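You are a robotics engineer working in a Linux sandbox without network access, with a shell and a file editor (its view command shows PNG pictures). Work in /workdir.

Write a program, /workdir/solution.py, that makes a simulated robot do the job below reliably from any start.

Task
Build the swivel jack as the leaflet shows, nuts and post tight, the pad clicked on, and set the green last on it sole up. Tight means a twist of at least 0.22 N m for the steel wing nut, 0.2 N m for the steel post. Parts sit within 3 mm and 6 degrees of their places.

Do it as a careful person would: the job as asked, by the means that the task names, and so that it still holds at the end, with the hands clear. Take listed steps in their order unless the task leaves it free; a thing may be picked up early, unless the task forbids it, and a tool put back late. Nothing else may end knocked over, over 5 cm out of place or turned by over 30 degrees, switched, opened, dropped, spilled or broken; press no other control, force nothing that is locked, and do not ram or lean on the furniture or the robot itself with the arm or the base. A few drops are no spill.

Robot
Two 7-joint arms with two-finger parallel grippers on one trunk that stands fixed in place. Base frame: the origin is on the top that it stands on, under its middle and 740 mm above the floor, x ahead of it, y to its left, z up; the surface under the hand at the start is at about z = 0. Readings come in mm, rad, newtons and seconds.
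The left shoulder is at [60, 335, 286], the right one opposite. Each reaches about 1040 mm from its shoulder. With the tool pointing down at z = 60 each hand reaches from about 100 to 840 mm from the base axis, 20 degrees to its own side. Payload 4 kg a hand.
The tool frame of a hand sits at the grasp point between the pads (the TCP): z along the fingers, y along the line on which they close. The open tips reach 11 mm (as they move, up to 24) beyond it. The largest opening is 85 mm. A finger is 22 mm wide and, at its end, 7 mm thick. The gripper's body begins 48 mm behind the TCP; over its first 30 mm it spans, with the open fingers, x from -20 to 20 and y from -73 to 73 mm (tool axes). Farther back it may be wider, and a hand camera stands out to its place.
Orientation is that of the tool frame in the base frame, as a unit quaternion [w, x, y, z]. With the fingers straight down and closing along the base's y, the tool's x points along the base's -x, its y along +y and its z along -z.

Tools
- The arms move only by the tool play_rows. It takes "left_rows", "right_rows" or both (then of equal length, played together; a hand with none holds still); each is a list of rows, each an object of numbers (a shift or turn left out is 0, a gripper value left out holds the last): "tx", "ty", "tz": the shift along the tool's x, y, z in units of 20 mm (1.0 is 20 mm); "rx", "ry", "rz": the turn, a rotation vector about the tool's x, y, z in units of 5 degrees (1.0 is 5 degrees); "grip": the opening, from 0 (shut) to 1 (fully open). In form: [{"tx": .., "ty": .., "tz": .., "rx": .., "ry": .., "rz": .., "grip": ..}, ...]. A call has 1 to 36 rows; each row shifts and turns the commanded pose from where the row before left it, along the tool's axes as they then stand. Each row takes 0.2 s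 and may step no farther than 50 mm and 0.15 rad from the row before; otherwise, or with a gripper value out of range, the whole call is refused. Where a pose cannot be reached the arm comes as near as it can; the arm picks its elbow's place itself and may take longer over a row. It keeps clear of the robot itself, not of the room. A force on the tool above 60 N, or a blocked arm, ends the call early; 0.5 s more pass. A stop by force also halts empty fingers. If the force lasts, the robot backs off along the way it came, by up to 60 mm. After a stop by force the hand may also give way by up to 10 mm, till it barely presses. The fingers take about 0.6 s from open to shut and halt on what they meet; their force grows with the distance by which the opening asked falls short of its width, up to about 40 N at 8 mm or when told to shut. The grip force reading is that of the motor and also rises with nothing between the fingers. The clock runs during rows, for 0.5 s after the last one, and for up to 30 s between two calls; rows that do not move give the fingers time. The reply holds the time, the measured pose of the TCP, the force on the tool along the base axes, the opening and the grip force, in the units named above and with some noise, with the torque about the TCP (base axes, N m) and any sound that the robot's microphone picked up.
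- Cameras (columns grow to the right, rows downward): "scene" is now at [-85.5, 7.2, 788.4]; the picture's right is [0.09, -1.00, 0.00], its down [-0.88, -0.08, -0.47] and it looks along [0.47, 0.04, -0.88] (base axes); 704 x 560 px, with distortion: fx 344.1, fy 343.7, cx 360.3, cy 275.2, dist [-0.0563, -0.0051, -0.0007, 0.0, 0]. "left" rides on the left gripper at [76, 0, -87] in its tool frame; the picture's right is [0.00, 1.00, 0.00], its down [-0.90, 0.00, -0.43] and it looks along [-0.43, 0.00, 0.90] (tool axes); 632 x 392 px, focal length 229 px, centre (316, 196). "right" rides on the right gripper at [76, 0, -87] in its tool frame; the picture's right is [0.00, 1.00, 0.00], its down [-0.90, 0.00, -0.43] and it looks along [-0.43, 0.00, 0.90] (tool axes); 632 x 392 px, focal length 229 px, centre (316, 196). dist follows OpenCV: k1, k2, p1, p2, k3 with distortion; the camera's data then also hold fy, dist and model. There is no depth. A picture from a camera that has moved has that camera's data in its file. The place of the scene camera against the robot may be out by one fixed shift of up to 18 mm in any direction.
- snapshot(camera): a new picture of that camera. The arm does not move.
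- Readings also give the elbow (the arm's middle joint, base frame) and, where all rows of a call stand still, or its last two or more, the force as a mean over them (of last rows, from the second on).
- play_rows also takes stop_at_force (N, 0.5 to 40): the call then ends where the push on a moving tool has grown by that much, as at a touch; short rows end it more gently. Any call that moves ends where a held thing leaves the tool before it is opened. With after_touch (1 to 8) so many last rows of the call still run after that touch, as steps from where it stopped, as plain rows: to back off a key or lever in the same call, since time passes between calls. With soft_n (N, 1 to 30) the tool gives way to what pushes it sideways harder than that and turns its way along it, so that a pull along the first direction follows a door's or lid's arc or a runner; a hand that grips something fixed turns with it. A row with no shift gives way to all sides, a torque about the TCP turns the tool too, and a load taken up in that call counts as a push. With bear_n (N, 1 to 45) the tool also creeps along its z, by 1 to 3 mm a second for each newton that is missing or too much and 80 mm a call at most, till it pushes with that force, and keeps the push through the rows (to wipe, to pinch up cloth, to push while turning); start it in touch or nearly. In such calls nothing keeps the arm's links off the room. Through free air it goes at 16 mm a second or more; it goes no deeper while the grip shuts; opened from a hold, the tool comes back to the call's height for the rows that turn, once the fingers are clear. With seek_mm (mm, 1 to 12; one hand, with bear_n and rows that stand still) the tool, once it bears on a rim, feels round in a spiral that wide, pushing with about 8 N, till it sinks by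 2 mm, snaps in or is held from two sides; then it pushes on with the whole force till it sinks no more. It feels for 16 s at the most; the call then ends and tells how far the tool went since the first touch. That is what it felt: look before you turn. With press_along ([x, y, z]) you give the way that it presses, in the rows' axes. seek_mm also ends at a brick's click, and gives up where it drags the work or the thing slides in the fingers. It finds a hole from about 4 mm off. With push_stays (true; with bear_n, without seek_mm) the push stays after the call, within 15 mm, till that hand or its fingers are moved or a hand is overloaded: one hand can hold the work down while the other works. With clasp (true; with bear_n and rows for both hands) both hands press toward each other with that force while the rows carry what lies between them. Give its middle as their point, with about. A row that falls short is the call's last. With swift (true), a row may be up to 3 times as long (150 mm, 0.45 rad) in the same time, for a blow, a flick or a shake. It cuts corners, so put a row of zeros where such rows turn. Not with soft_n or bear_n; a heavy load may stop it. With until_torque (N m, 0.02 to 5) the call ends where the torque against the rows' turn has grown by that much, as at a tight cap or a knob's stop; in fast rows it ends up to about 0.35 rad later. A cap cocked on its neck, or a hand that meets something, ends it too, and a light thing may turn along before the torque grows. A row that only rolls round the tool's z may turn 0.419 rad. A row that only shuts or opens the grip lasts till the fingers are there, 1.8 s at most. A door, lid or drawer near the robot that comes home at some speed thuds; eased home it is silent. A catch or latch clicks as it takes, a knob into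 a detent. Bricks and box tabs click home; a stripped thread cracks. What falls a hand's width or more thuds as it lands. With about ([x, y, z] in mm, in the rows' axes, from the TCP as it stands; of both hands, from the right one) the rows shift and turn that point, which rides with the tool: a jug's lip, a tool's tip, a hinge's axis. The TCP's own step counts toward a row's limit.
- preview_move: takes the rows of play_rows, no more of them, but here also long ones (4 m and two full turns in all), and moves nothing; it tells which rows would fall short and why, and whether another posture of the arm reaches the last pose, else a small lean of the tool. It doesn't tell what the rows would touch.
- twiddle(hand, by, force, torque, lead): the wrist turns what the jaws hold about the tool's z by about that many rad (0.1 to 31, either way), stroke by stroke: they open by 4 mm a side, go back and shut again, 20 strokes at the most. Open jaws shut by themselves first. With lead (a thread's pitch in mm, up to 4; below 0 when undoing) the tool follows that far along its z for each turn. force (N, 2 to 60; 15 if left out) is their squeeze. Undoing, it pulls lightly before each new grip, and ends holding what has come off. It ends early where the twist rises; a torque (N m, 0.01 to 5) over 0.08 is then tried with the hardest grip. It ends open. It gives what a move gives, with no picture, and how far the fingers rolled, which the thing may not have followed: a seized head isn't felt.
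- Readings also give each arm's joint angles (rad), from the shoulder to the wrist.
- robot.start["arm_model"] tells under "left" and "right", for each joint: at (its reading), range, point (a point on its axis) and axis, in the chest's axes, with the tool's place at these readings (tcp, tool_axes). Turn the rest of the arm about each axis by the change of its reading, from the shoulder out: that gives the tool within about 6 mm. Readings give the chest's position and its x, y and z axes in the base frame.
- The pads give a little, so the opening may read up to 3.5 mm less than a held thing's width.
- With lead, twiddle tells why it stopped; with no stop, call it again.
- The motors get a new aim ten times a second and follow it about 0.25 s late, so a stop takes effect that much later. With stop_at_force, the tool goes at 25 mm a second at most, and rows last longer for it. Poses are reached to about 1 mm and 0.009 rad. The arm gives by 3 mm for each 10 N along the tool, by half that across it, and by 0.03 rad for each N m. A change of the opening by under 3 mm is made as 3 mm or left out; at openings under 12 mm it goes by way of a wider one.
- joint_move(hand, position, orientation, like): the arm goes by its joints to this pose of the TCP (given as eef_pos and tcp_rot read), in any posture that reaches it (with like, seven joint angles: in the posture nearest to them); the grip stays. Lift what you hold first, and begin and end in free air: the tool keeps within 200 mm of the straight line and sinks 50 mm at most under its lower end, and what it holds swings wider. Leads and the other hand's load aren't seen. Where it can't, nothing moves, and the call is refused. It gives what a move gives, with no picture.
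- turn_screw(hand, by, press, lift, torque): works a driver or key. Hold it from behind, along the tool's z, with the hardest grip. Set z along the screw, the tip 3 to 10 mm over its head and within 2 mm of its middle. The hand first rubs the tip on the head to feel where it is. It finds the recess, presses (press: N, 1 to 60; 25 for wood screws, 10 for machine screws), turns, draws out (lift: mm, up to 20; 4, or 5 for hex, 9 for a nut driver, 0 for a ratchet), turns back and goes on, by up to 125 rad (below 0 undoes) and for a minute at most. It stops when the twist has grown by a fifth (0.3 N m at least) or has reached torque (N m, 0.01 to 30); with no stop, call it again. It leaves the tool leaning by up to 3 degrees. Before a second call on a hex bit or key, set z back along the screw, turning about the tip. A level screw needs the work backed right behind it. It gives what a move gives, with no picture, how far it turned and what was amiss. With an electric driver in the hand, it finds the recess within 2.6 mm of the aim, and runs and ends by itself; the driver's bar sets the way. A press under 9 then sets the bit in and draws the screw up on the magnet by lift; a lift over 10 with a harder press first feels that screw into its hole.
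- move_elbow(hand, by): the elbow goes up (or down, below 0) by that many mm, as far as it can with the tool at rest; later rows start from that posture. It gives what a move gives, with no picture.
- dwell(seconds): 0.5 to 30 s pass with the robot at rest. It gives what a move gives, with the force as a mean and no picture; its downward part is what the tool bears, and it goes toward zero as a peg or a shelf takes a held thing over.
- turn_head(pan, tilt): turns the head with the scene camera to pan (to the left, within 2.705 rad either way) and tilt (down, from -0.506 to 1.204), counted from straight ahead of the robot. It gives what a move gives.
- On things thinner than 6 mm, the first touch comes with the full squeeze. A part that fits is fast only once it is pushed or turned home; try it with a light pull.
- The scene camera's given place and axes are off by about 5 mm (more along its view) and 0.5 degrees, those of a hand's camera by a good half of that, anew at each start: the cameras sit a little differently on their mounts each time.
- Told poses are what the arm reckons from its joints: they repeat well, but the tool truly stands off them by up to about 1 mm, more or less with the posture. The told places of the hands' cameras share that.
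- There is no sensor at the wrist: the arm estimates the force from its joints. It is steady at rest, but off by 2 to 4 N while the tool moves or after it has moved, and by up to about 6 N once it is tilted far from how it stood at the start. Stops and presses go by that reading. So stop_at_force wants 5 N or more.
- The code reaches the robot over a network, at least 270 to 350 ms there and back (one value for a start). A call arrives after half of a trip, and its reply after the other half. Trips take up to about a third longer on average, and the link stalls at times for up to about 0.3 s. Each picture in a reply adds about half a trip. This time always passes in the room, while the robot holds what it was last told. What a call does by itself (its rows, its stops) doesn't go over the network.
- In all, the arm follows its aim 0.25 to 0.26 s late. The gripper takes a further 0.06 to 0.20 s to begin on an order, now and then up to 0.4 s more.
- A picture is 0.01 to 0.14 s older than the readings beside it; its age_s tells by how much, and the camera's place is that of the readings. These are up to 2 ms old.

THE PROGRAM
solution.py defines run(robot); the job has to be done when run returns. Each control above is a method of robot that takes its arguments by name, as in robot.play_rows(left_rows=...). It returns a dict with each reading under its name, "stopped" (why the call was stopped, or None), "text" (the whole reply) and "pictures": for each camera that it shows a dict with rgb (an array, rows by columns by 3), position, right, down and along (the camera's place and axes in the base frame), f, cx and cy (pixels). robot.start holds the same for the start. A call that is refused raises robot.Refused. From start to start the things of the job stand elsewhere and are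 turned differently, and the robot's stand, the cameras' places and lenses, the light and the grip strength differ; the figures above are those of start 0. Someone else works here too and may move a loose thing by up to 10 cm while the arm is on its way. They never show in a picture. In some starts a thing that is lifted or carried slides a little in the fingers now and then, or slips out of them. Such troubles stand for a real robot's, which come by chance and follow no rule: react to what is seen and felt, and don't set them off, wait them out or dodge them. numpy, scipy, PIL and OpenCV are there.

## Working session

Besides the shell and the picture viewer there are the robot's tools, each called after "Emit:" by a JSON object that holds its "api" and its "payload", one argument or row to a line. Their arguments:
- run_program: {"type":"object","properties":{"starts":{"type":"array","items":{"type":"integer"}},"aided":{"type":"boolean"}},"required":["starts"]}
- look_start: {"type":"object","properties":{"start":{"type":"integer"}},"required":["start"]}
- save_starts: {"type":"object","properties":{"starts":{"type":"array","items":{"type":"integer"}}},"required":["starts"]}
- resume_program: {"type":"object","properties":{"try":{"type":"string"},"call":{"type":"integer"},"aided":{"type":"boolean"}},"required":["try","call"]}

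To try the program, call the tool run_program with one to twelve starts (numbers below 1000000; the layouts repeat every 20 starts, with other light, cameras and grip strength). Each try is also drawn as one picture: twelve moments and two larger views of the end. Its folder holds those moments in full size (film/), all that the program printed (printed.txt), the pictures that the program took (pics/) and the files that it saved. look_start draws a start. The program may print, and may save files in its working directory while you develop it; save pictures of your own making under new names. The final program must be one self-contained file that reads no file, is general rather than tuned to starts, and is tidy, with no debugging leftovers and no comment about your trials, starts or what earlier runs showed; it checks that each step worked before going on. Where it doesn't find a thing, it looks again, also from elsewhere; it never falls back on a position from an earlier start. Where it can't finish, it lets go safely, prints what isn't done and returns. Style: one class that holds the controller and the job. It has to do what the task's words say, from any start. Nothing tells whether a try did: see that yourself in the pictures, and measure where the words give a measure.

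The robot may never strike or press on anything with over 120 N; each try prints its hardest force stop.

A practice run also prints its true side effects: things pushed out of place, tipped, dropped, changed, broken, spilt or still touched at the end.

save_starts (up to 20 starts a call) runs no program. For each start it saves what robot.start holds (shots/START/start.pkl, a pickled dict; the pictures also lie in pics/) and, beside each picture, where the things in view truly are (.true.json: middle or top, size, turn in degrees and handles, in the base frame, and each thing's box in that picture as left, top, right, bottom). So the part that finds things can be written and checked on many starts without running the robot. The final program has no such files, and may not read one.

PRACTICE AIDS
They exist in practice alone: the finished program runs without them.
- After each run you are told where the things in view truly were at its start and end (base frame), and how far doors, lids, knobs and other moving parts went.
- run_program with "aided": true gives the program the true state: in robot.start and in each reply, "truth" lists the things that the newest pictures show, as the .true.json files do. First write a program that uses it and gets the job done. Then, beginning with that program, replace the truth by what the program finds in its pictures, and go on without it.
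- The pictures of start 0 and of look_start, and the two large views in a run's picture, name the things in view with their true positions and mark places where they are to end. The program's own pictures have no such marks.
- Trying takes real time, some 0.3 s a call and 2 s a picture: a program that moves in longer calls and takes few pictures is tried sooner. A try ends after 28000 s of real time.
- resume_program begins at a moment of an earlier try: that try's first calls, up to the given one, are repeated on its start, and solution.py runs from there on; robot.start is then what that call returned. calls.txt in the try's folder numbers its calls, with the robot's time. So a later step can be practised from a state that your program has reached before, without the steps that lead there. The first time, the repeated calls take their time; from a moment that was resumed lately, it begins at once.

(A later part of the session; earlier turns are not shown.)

View /workdir/view/a.png

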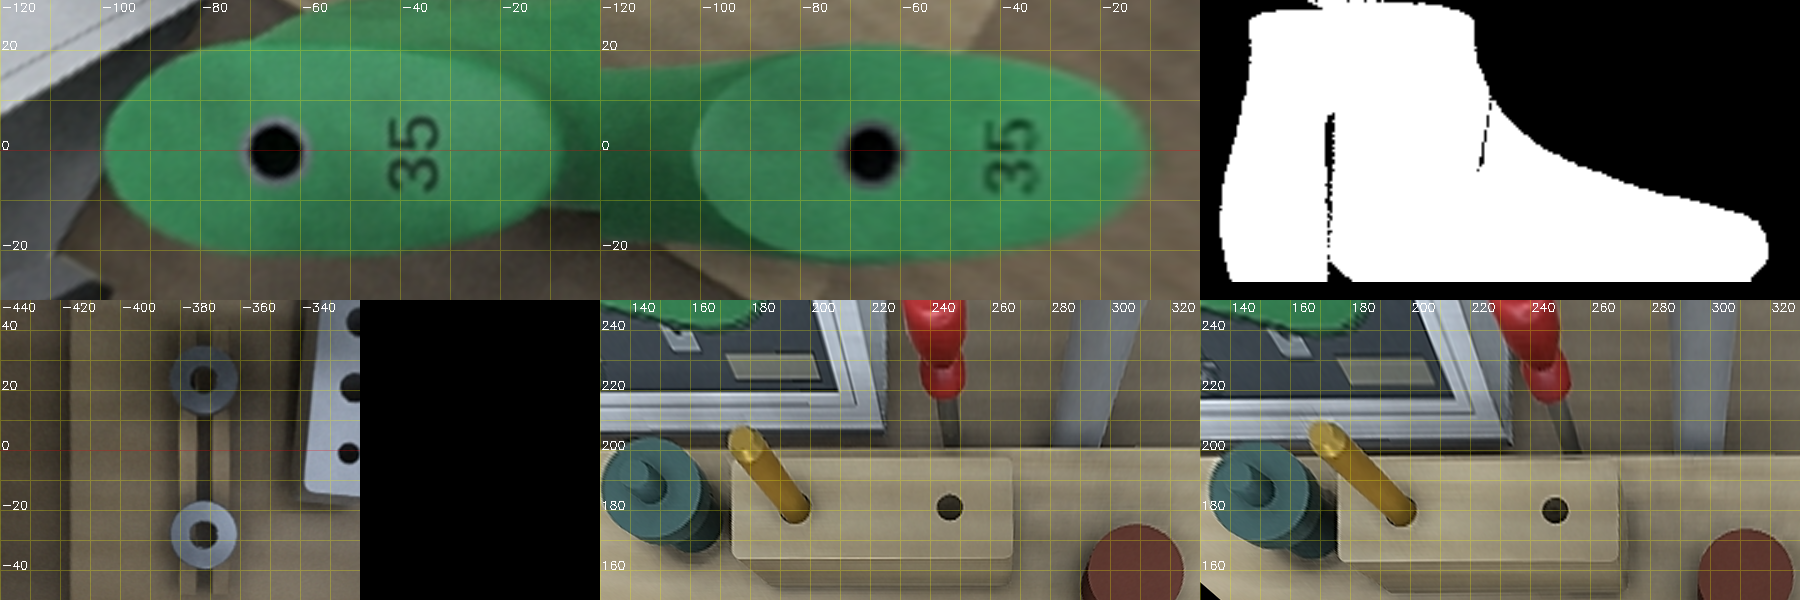

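```bash
cd /workdir; ls; ls dev runs shots | head -100; wc -l dev/*.py; cat dev/vis.py
```

```text
dev
pics
runs
shots
solution.py
start0
view
dev:
base.py
cam.py
carve.py
dims.py
dims2.py
dv.py
kin.py
last.npy
m0.pkl
mont.py
rect.py
vis.py

runs:
002_start1
003_start0
004_start0
005_start0
006_start0
007_start0
008_start0

shots:
0
1
10
11
12
13
14
15
16
17
18
19
2
3
4
5
6
7
8
9
   42 dev/base.py
   35 dev/cam.py
   24 dev/carve.py
   36 dev/dims.py
   40 dev/dims2.py
   27 dev/dv.py
   36 dev/kin.py
   16 dev/mont.py
   28 dev/rect.py
  216 dev/vis.py
  500 total
import cv2
import numpy as np
from types import SimpleNamespace as Record
from scipy.spatial import ConvexHull
from scipy.spatial.transform import Rotation

UP = np.array([0.0, 0.0, 1.0])


def unit(v):
    return v / np.maximum(np.linalg.norm(v, axis=-1, keepdims=True), 1e-9)


def pose(at=(0, 0, 0), turn=(0, 0, 0)):
    """A 4x4 pose from a place and a rotation vector in degrees or a rotation matrix."""
    out = np.eye(4)
    out[:3, 3] = at
    out[:3, :3] = turn if np.ndim(turn) == 2 else Rotation.from_rotvec(np.radians(turn)).as_matrix()
    return out


def inverse(T):
    return pose(-T[:3, :3].T @ T[:3, 3], T[:3, :3].T)


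def apply(T, points):
    return np.asarray(points, float) @ T[:3, :3].T + T[:3, 3]


def disc(r, x=0.0, y=0.0, sides=24):
    a = np.arange(sides) * 2 * np.pi / sides
    r = r / np.cos(np.pi / sides) ** 0.7
    return np.c_[x + r * np.cos(a), y + r * np.sin(a)]


def prism(outline, low, high):
    outline = np.vstack(outline)
    return np.vstack([np.c_[outline, np.full(len(outline), z)] for z in (low, high)])


def turned(*profile, x=0.0, y=0.0):
    return np.vstack([np.c_[disc(r, x, y), np.full(24, z)] for r, z in profile])


def slab(length, width, low, high, corner=0.0, x=0.0, y=0.0):
    return prism([disc(corner, x + i * (length / 2 - corner), y + j * (width / 2 - corner), 12)
                  for i in (-1, 1) for j in (-1, 1)], low, high)


def solid(points):
    hull = ConvexHull(points)
    return Record(hull=hull, corners=hull.points[hull.vertices], planes=np.unique(hull.equations.round(4), axis=0))


def depth_in(piece, points):
    return -(points @ piece.planes[:, :3].T + piece.planes[:, 3]).max(-1)


def model(pieces, holes=(), marks=(), step=2.5):
    """Convex pieces (colour, points), round holes (x, y, radius, low, high) and printed outlines."""
    solids = []
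    for colour, points in pieces:
        solids.append(solid(points))
        solids[-1].colour = colour
    rows = []
    for piece in solids:
        hull, mine = piece.hull, []
        for i, around in enumerate(hull.neighbors):
            for k, j in enumerate(around):
                n1, n2 = hull.equations[i, :3], hull.equations[j, :3]
                if i < j and n1 @ n2 < 0.9999:
                    a, b = hull.points[np.delete(hull.simplices[i], k)]
                    length = np.linalg.norm(b - a)
                    count = max(1, round(length / step))
                    mine += [[*(a + (b - a) * (t + 0.5) / count), *(b - a) / count, *n1, *n2, n1 @ n2 < 0.6]
                             for t in range(count)]
        mine = np.array(mine)
        for other in solids:
            if other is not piece:
                mine = mine[depth_in(other, mine[:, :3]) < 0.2]
        rows += list(mine)
    lines = [(disc(r, x, y, 16), z, side) for x, y, r, low, high in holes
             for z, side in ((low, -1), (high, 1)) if z is not None]
    for outline, z, side in lines + [(np.array(m, float), z, 1) for m, z in marks]:
        for a, b in zip(outline, np.roll(outline, 1, 0)):
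            count = max(1, round(np.linalg.norm(b - a) / step))
            rows += [[*(a + (b - a) * (t + 0.5) / count), z, *(b - a) / count, 0, 0, 0, side, 0, 0, side, 1]
                     for t in range(count)]
    rows = np.array(rows, float)
    corners = np.vstack([s.corners for s in solids])
    middle = (corners.min(0) + corners.max(0)) / 2
    return Record(solids=solids, holes=holes, points=rows[:, :3], tangents=rows[:, 3:6], first=rows[:, 6:9],
                  second=rows[:, 9:12], crease=rows[:, 12] > 0, corners=corners, middle=middle,
                  radius=np.linalg.norm(corners - middle, axis=1).max())


def project(view, points):
    local = (points - view.T[:3, 3]) @ view.T[:3, :3]
    depth = np.maximum(local[..., 2:], 1.0)
    return local[..., :2] / depth * view.f + view.centre, depth[..., 0]


def hidden_by(shape, eye, points):
    hidden = np.zeros(len(points), bool)
    for piece in shape.solids:
        near = points @ piece.planes[:, :3].T + piece.planes[:, 3] + 0.15
        fall = near - (piece.planes[:, :3] @ eye + piece.planes[:, 3] + 0.15)
        t = near / np.where(np.abs(fall) < 1e-9, 1e-9, fall)
        enter = np.where(fall > 0, t, 0.0).max(1)
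        leave = np.where(fall > 0, 1.0, t).min(1)
        hidden |= enter < leave
    return hidden


def visible_edges(shape, T, view, others=()):
    eye = apply(inverse(T), view.T[:3, 3])
    toward = eye - shape.points
    a, b = (toward * shape.first).sum(1) > 0, (toward * shape.second).sum(1) > 0
    index = np.flatnonzero((a != b) | (shape.crease & a))
    pixel, depth = project(view, apply(T, shape.points[index]))
    height, width = view.free.shape
    inside = (depth > 20) & (pixel > 3).all(1) & (pixel < (width - 4, height - 4)).all(1)
    index, pixel = index[inside], pixel[inside].round().astype(int)
    index = index[view.free[pixel[:, 1], pixel[:, 0]]]
    index = index[~hidden_by(shape, eye, shape.points[index])]
    for other, place in others:
        back = inverse(place)
        index = index[~hidden_by(other, apply(back, view.T[:3, 3]), apply(back @ T, shape.points[index]))]
    return index


def match_edges(shape, T, view, index, reach):
    points = apply(T, shape.points[index])
    pixel, depth = project(view, points)
    along = project(view, points + shape.tangents[index] @ T[:3, :3].T)[0] - pixel
    normal = unit(along)[:, ::-1] * (1, -1)
    offsets = np.arange(-reach - 1, reach + 1.01, 0.5)
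    at = (pixel[:, None] + offsets[:, None] * normal[:, None]).astype(np.float32)
    profile = cv2.remap(view.tones, at[..., 0], at[..., 1], cv2.INTER_LINEAR, borderMode=cv2.BORDER_REPLICATE)
    slope = np.linalg.norm(profile[:, 2:] - profile[:, :-2], axis=2)
    left, mid, right = slope[:, :-2], slope[:, 1:-1], slope[:, 2:]
    strength = mid / (mid + 0.03) * ((mid >= left) & (mid >= right))
    best = (strength * np.exp(-0.5 * (offsets[2:-2] / (0.6 * reach)) ** 2)).argmax(1)
    rows = np.arange(len(index))
    left, mid, right = left[rows, best], mid[rows, best], right[rows, best]
    miss = offsets[2:-2][best] + 0.25 * np.clip((right - left) / np.maximum(2 * mid - left - right, 1e-6), -1, 1)
    sight = (pixel - view.centre) / view.f
    pull = np.c_[normal, -(normal * sight).sum(1)] * (view.f / depth)[:, None] @ view.T[:3, :3].T
    return Record(points=points, pull=pull, miss=miss, pixel=pixel, normal=normal,
                  length=np.minimum(np.linalg.norm(along, axis=1), 4.0), strength=strength[rows, best] ** 2)


def twist(T, step, centre):
    turn = Rotation.from_rotvec(step[3:]).as_matrix()
    return pose(centre + step[:3] - turn @ centre, turn) @ T


def fit(shape, T, views, slack=(30, 30, 30, 30, 30, 30), reaches=(8, 6, 4, 3, 2, 2), others=(), axes=np.eye(3)):
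    frame = np.kron(np.eye(2), axes)
    prior = frame @ np.diag(1 / (np.array(slack) * np.repeat([1, np.pi / 180], 3)) ** 2) @ frame.T
    moved = np.zeros(6)
    for reach in reaches:
        centre = apply(T, shape.middle)
        found = [match_edges(shape, T, view, index, reach) for view in views
                 for index in [visible_edges(shape, T, view, others)] if len(index)]
        if not found:
            break
        J = np.vstack([np.c_[m.pull, np.cross(m.points - centre, m.pull)] for m in found])
        miss = np.concatenate([m.miss for m in found])
        trust = np.concatenate([m.strength * m.length for m in found]) * 0.3
        step = np.zeros(6)
        for _ in range(4):
            weight = trust / (1 + ((miss - J @ step) / (0.25 * reach)) ** 2)
            step = np.linalg.solve(J.T * weight @ J + prior, J.T * weight @ miss - prior @ moved)
        moved += step
        T = twist(T, step, centre)
    return T


def support(shape, T, views, others=()):
    got = total = 0.0
    for view in views:
        index = visible_edges(shape, T, view, others)
        if len(index):
            m = match_edges(shape, T, view, index, 2)
            got += (m.length * m.strength * np.exp(-0.5 * (m.miss / 0.7) ** 2)).sum()
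            total += m.length.sum()
    return got / (total + 5)


def calibrate(items, views, rounds=(10, 8, 5, 3, 2, 2, 2)):
    mount = np.eye(4)
    n = 6 + 6 * len(items)
    for reach in rounds:
        Js, miss, trust = [], [], []
        for view in views:
            view.T = view.told @ mount
            for k, (shape, T) in enumerate(items):
                index = visible_edges(shape, T, view, [it for it in items if it[0] is not shape])
                if len(index) < 10: continue
                m = match_edges(shape, T, view, index, reach)
                J = np.zeros((len(index), n)); R = view.T[:3, :3]
                J[:, :6] = -np.c_[m.pull @ R, np.cross(m.points - view.T[:3, 3], m.pull) @ R]
                J[:, 6 + 6 * k:12 + 6 * k] = np.c_[m.pull, np.cross(m.points - T[:3, 3], m.pull)]
                Js.append(J); miss.append(m.miss); trust.append(m.strength * m.length)
        J, miss, trust = np.vstack(Js), np.concatenate(miss), np.concatenate(trust)
        prior = np.diag([.01, .01, .01, 100, 100, 100]+[.01, .01, 1e6, 1e12, 1e12, 100]*len(items))
        step = np.zeros(n)
        for _ in range(4):
            weight = trust / (1 + ((miss - J @ step) / (0.25 * reach)) ** 2)
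            step = np.linalg.solve(J.T * weight @ J + prior, J.T * weight @ miss)
        mount = mount @ pose(step[:3], np.degrees(step[3:6]))
        for k, it in enumerate(items):
            it[1] = twist(it[1], step[6 + 6 * k:12 + 6 * k], it[1][:3, 3].copy())
    for view in views: view.T = view.told @ mount
    return mount, np.median(np.abs(miss))
```

```bash
cd /workdir; cat dev/base.py dev/kin.py dev/dv.py dev/cam.py
```

```text
import numpy as np, cv2, json, pickle, time
from scipy.spatial.transform import Rotation as Rot

def frame(z, x):
    z=np.array(z,float); z/=np.linalg.norm(z); x=np.array(x,float); x-=z*(x@z); x/=np.linalg.norm(x)
    return np.column_stack([x,np.cross(z,x),z])
def down(yaw=0):
    a=np.radians(yaw); return frame([0,0,-1],[-np.cos(a),-np.sin(a),0])
class B:
    def __init__(s,robot):
        s.r=robot; s.o=robot.start; s.n=0
    def pose(s,h):
        q=s.o[h+'_tcp_rot']; return np.array(s.o[h+'_eef_pos'],float),Rot.from_quat([q[1],q[2],q[3],q[0]]).as_matrix()
    def rows(s,p0,R0,p1,R1,step=40,rstep=0.14):
        w=Rot.from_matrix(R0.T@R1).as_rotvec()
        n=max(1,int(np.ceil(max(np.linalg.norm(p1-p0)/step,np.linalg.norm(w)/rstep))))
        out=[];R=R0
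        for i in range(n):
            t=R.T@(p1-p0)/n/20; r=w/n/np.radians(5)
            out.append(dict(tx=t[0],ty=t[1],tz=t[2],rx=r[0],ry=r[1],rz=r[2])); R=R@Rot.from_rotvec(w/n).as_matrix()
        return [{k:float(v) for k,v in d.items()} for d in out]
    def go(s,h,p,R=None,grip=None,step=40,rstep=0.14,**kw):
        p0,R0=s.pose(h); R=R0 if R is None else R; p=np.array(p,float)
        rows=s.rows(p0,R0,p,R,step,rstep)
        if grip is not None: rows[0]['grip']=grip/85
        for i in range(0,len(rows),36):
            s.o=s.r.play_rows(**{h+'_rows':rows[i:i+36]},**kw)
            if s.o['stopped']: break
        p1,R1=s.pose(h)
        if s.o['stopped'] or np.linalg.norm(p1-p)>2.5: print(h,'go',p.round(1),'err',(p1-p).round(1),np.degrees(Rot.from_matrix(R1@R.T).as_rotvec()).round(2),s.o['stopped'],'t',s.o['time_s'])
        return s.o
    def snap(s,c):
        s.last=s.r.snapshot(camera=c); return s.last['pictures'][c]
    def view(s,h,P,dist,yaw=0,tilt=0,ang=12,snap=True):
        """camera looks at P from dist; tool leaning by tilt (deg, fingers away from the camera side)"""
        R=down(yaw)@Rot.from_rotvec([0,-np.radians(tilt),0]).as_matrix()
        a=np.radians(ang); d=R@np.array([-np.sin(a),0,np.cos(a)])
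        p=np.array(P,float)-d*dist-R@np.array([76,0,-87.])
        s.go(h,p,R)
        if snap: return s.snap(h)
    def up(s,h,z=200):
        p,R=s.pose(h); s.go(h,[p[0],p[1],max(z,p[2])])
def zyz(M):
    b=np.arccos(np.clip(M[...,2,2],-1,1)); a=np.arctan2(M[...,1,2],M[...,0,2]); c=np.arctan2(M[...,2,1],-M[...,2,0])
    one=np.stack([a,b,c],-1); two=np.stack([a+np.pi,-b,c+np.pi],-1)
    return (np.stack([one,two],-2)+np.pi)%(2*np.pi)-np.pi
LIM=np.array([[-3.054,3.054],[-2.199,2.199],[-3.054,3.054],[0.035,2.53],[-3.054,3.054],[-2.042,2.042],[-3.054,3.054]])
def ik(h,p,R,sw=np.radians(np.arange(-80,81,10.))):
    sg=1 if h=='left' else -1
    S=np.array([60,335*sg,286.]); a,b=420.8,314.4
    W=p-R[:,2]*309.5; d=np.linalg.norm(W-S); u=(W-S)/d
    if not 200<d<a+b-1: return np.zeros((0,7)),np.zeros((0,3))
    al=(a*a-b*b+d*d)/(2*d); r=np.sqrt(a*a-al*al)
    v=np.array([0,0,1.])-u*u[2]; v/=np.linalg.norm(v); w=np.cross(u,v)
    E=S+u*al+r*(np.cos(sw)[:,None]*v+np.sin(sw)[:,None]*w)
    zu=(E-S)/a; zf=(W-E)/b; y=np.cross(zu,zf); y/=np.linalg.norm(y,axis=1)[:,None]
    Ru=np.stack([np.cross(y,zu),y,zu],-1); Rf=np.stack([np.cross(y,zf),y,zf],-1)
    A=zyz(Ru); Bq=zyz(Rf.transpose(0,2,1)@R@np.diag([-1,-1,1.]))
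    Q=np.zeros((len(sw),2,2,7)); Q[...,:3]=A[:,:,None]; Q[...,3]=np.arccos(zu[0]@zf[0]); Q[...,4:]=Bq[:,None]
    Q=Q.reshape(-1,7)*[-sg,1,sg,1,sg,1,sg]
    return Q,np.repeat(E,4,0)
def best(b,h,p,R):
    Q,E=ik(h,np.array(p,float),R)
    m=np.minimum(Q-LIM[:,0],LIM[:,1]-Q); m[:,3]+=.25
    q0=np.array(b.o[h+'_joint angles'])
    c=np.abs(Q-q0).sum(1)*.2-E[:,2]/100+(np.maximum(0,.4-m)**2).sum(1)*20+1e3*(m.min(1)<0)+5*(Q[:,1]<0)
    return Q[np.argmin(c)]
def jm(b,h,p,R):
    q=best(b,h,p,R); t=b.o['time_s']
    try: b.o=b.r.joint_move(hand=h,position=[float(x) for x in p],orientation=np.roll(Rot.from_matrix(R).as_quat(),1).tolist(),like=q.tolist())
    except b.r.Refused as e: print('REFUSED',h,p,q.round(2),e); return False
    p1,R1=b.pose(h)
    return True
def vw(b,h,P,dist,yaw=0,tilt=0,ang=12):
    R=down(yaw)@Rot.from_rotvec([0,-np.radians(tilt),0]).as_matrix()
    a=np.radians(ang); d=R@np.array([-np.sin(a),0,np.cos(a)])
    p=np.array(P,float)-d*dist-R@np.array([76,0,-87.])
    if jm(b,h,p,R): b.snap(h)
import sys,glob,json;sys.path.append('dev')
from vis import *
import cam
np.set_printoptions(suppress=True,precision=2,linewidth=200)
def mkview(p):
    c=cam.load(p); R=np.column_stack([c['right'],c['down'],c['along']]); R=Rotation.from_matrix(R).as_matrix()
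    v=Record(name=p,rgb=c['rgb'],T=pose(c['position'],R),f=c['f'],centre=np.array([c['cx']-.5,c['cy']-.5])); v.told=v.T.copy()
    v.tones=cv2.GaussianBlur(np.sqrt(c['rgb'].astype('f4')/255),(0,0),.6)
    free=np.ones(c['rgb'].shape[:2],np.uint8)
    cv2.fillPoly(free,[np.array([[0,392],[0,380],[85,302],[150,285],[212,225],[250,225],[250,270],[228,310],[228,345],[405,345],[405,310],[385,270],[385,225],[430,225],[490,285],[550,300],[632,370],[632,392]])],0)
    v.free=free>0
    return v
def views(run,cam_): return [mkview(f[:-4]) for f in sorted(glob.glob(f'runs/{run}*/pics/*_{cam_}.png'))]
def asc(v): return dict(position=v.T[:3,3],right=v.T[:3,0],down=v.T[:3,1],along=v.T[:3,2],f=v.f,cx=v.centre[0]+.5,cy=v.centre[1]+.5,rgb=v.rgb)
def overlay(v,items,size=300,others=(),pad=1.25):
    shape,T=items[0]; px,_=project(v,apply(T,shape.corners)); c=(px.min(0)+px.max(0))/2; S=size/(np.ptp(px,axis=0).max()*pad+6)
    M=np.array([[S,0,size/2-S*c[0]],[0,S,size/2-S*c[1]]]); im=cv2.warpAffine(v.rgb[:,:,::-1],M,(size,size),flags=cv2.INTER_CUBIC)
    for shape,T in items:
        for p in project(v,apply(T,shape.points[visible_edges(shape,T,v,others)]))[0]:
            q=(p*S+M[:,2]); cv2.circle(im,tuple((q*16).astype(int)),12,(255,0,255),-1,cv2.LINE_AA,4)
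    cv2.putText(im,v.name.split('/')[-1],(2,10),0,.35,(0,255,255),1)
    return im
def sheet(ims,cols,out='view/a.png'):
    h=max(i.shape[0] for i in ims); w=max(i.shape[1] for i in ims); M=np.zeros((-(-len(ims)//cols)*h,cols*w,3),'u1')
    for k,i in enumerate(ims): M[k//cols*h:k//cols*h+i.shape[0],k%cols*w:k%cols*w+i.shape[1]]=i
    cv2.imwrite(out,M)
def rv(T): return np.r_[T[:3,3],np.degrees(Rotation.from_matrix(T[:3,:3]).as_rotvec())]
import json,numpy as np,cv2
def load(p):
    c=json.load(open(p+'.json')); c={k:(np.array(v) if isinstance(v,list) else v) for k,v in c.items()}
    c['rgb']=cv2.imread(p+'.png')[:,:,::-1].copy(); return c
def ray(c,u,v):
    K=np.array([[c['f'],0,c['cx']],[0,c.get('fy',c['f']),c['cy']],[0,0,1]])
    p=cv2.undistortPoints(np.array([[[u,v]]],float),K,np.array(c.get('dist',np.zeros(5)),float))[0,0]
    d=c['right']*p[0]+c['down']*p[1]+c['along']; return d/np.linalg.norm(d)
def onz(c,u,v,z):
    d=ray(c,u,v); return c['position']+d*(z-c['position'][2])/d[2]
def tri(obs):
    A=np.zeros((3,3));b=np.zeros(3)
    for c,u,v in obs:
        d=ray(c,u,v);M=np.eye(3)-np.outer(d,d);A+=M;b+=M@c['position']
    return np.linalg.solve(A,b)
def proj(c,P):
    P=np.asarray(P,float)-c['position']; z=P@c['along']
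    return np.stack([P@c['right']/z*c['f']+c['cx'],P@c['down']/z*c['f']+c['cy']],-1)
def ortho(c,o,u,v,ur,vr,S=4,grid=10,gain=1.0):
    """resample the plane o+a*u+b*v; a to the right, b upward"""
    o,u,v=[np.array(x,float) for x in (o,u,v)]
    A,B=np.meshgrid(np.arange(ur[0]*S,ur[1]*S)/S,np.arange(vr[1]*S,vr[0]*S,-1)/S)
    p=proj(c,o+A[...,None]*u+B[...,None]*v).astype('f4')-0.5
    im=cv2.remap(c['rgb'],p[...,0],p[...,1],cv2.INTER_CUBIC)[:,:,::-1]
    im=(255*(im/255.)**(1/gain)).astype('u1').copy()
    if grid:
        ov=im.copy()
        for a in range(int(np.ceil(ur[0]/grid))*grid,int(ur[1]),grid):
            x=int((a-ur[0])*S); cv2.line(ov,(x,0),(x,im.shape[0]),(0,0,255) if a==0 else (0,255,255),1)
            if a%(2*grid)==0: cv2.putText(im,str(a),(x+1,11),0,.4,(255,255,255),1); cv2.putText(ov,str(a),(x+1,11),0,.4,(255,255,255),1)
        for b in range(int(np.ceil(vr[0]/grid))*grid,int(vr[1]),grid):
            y=int((vr[1]-b)*S); cv2.line(ov,(0,y),(im.shape[1],y),(0,0,255) if b==0 else (0,255,255),1)
            if b%(2*grid)==0: cv2.putText(im,str(b),(1,y-1),0,.4,(255,255,255),1); cv2.putText(ov,str(b),(1,y-1),0,.4,(255,255,255),1)
        im=cv2.addWeighted(im,.75,ov,.25,0)
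    return im
```

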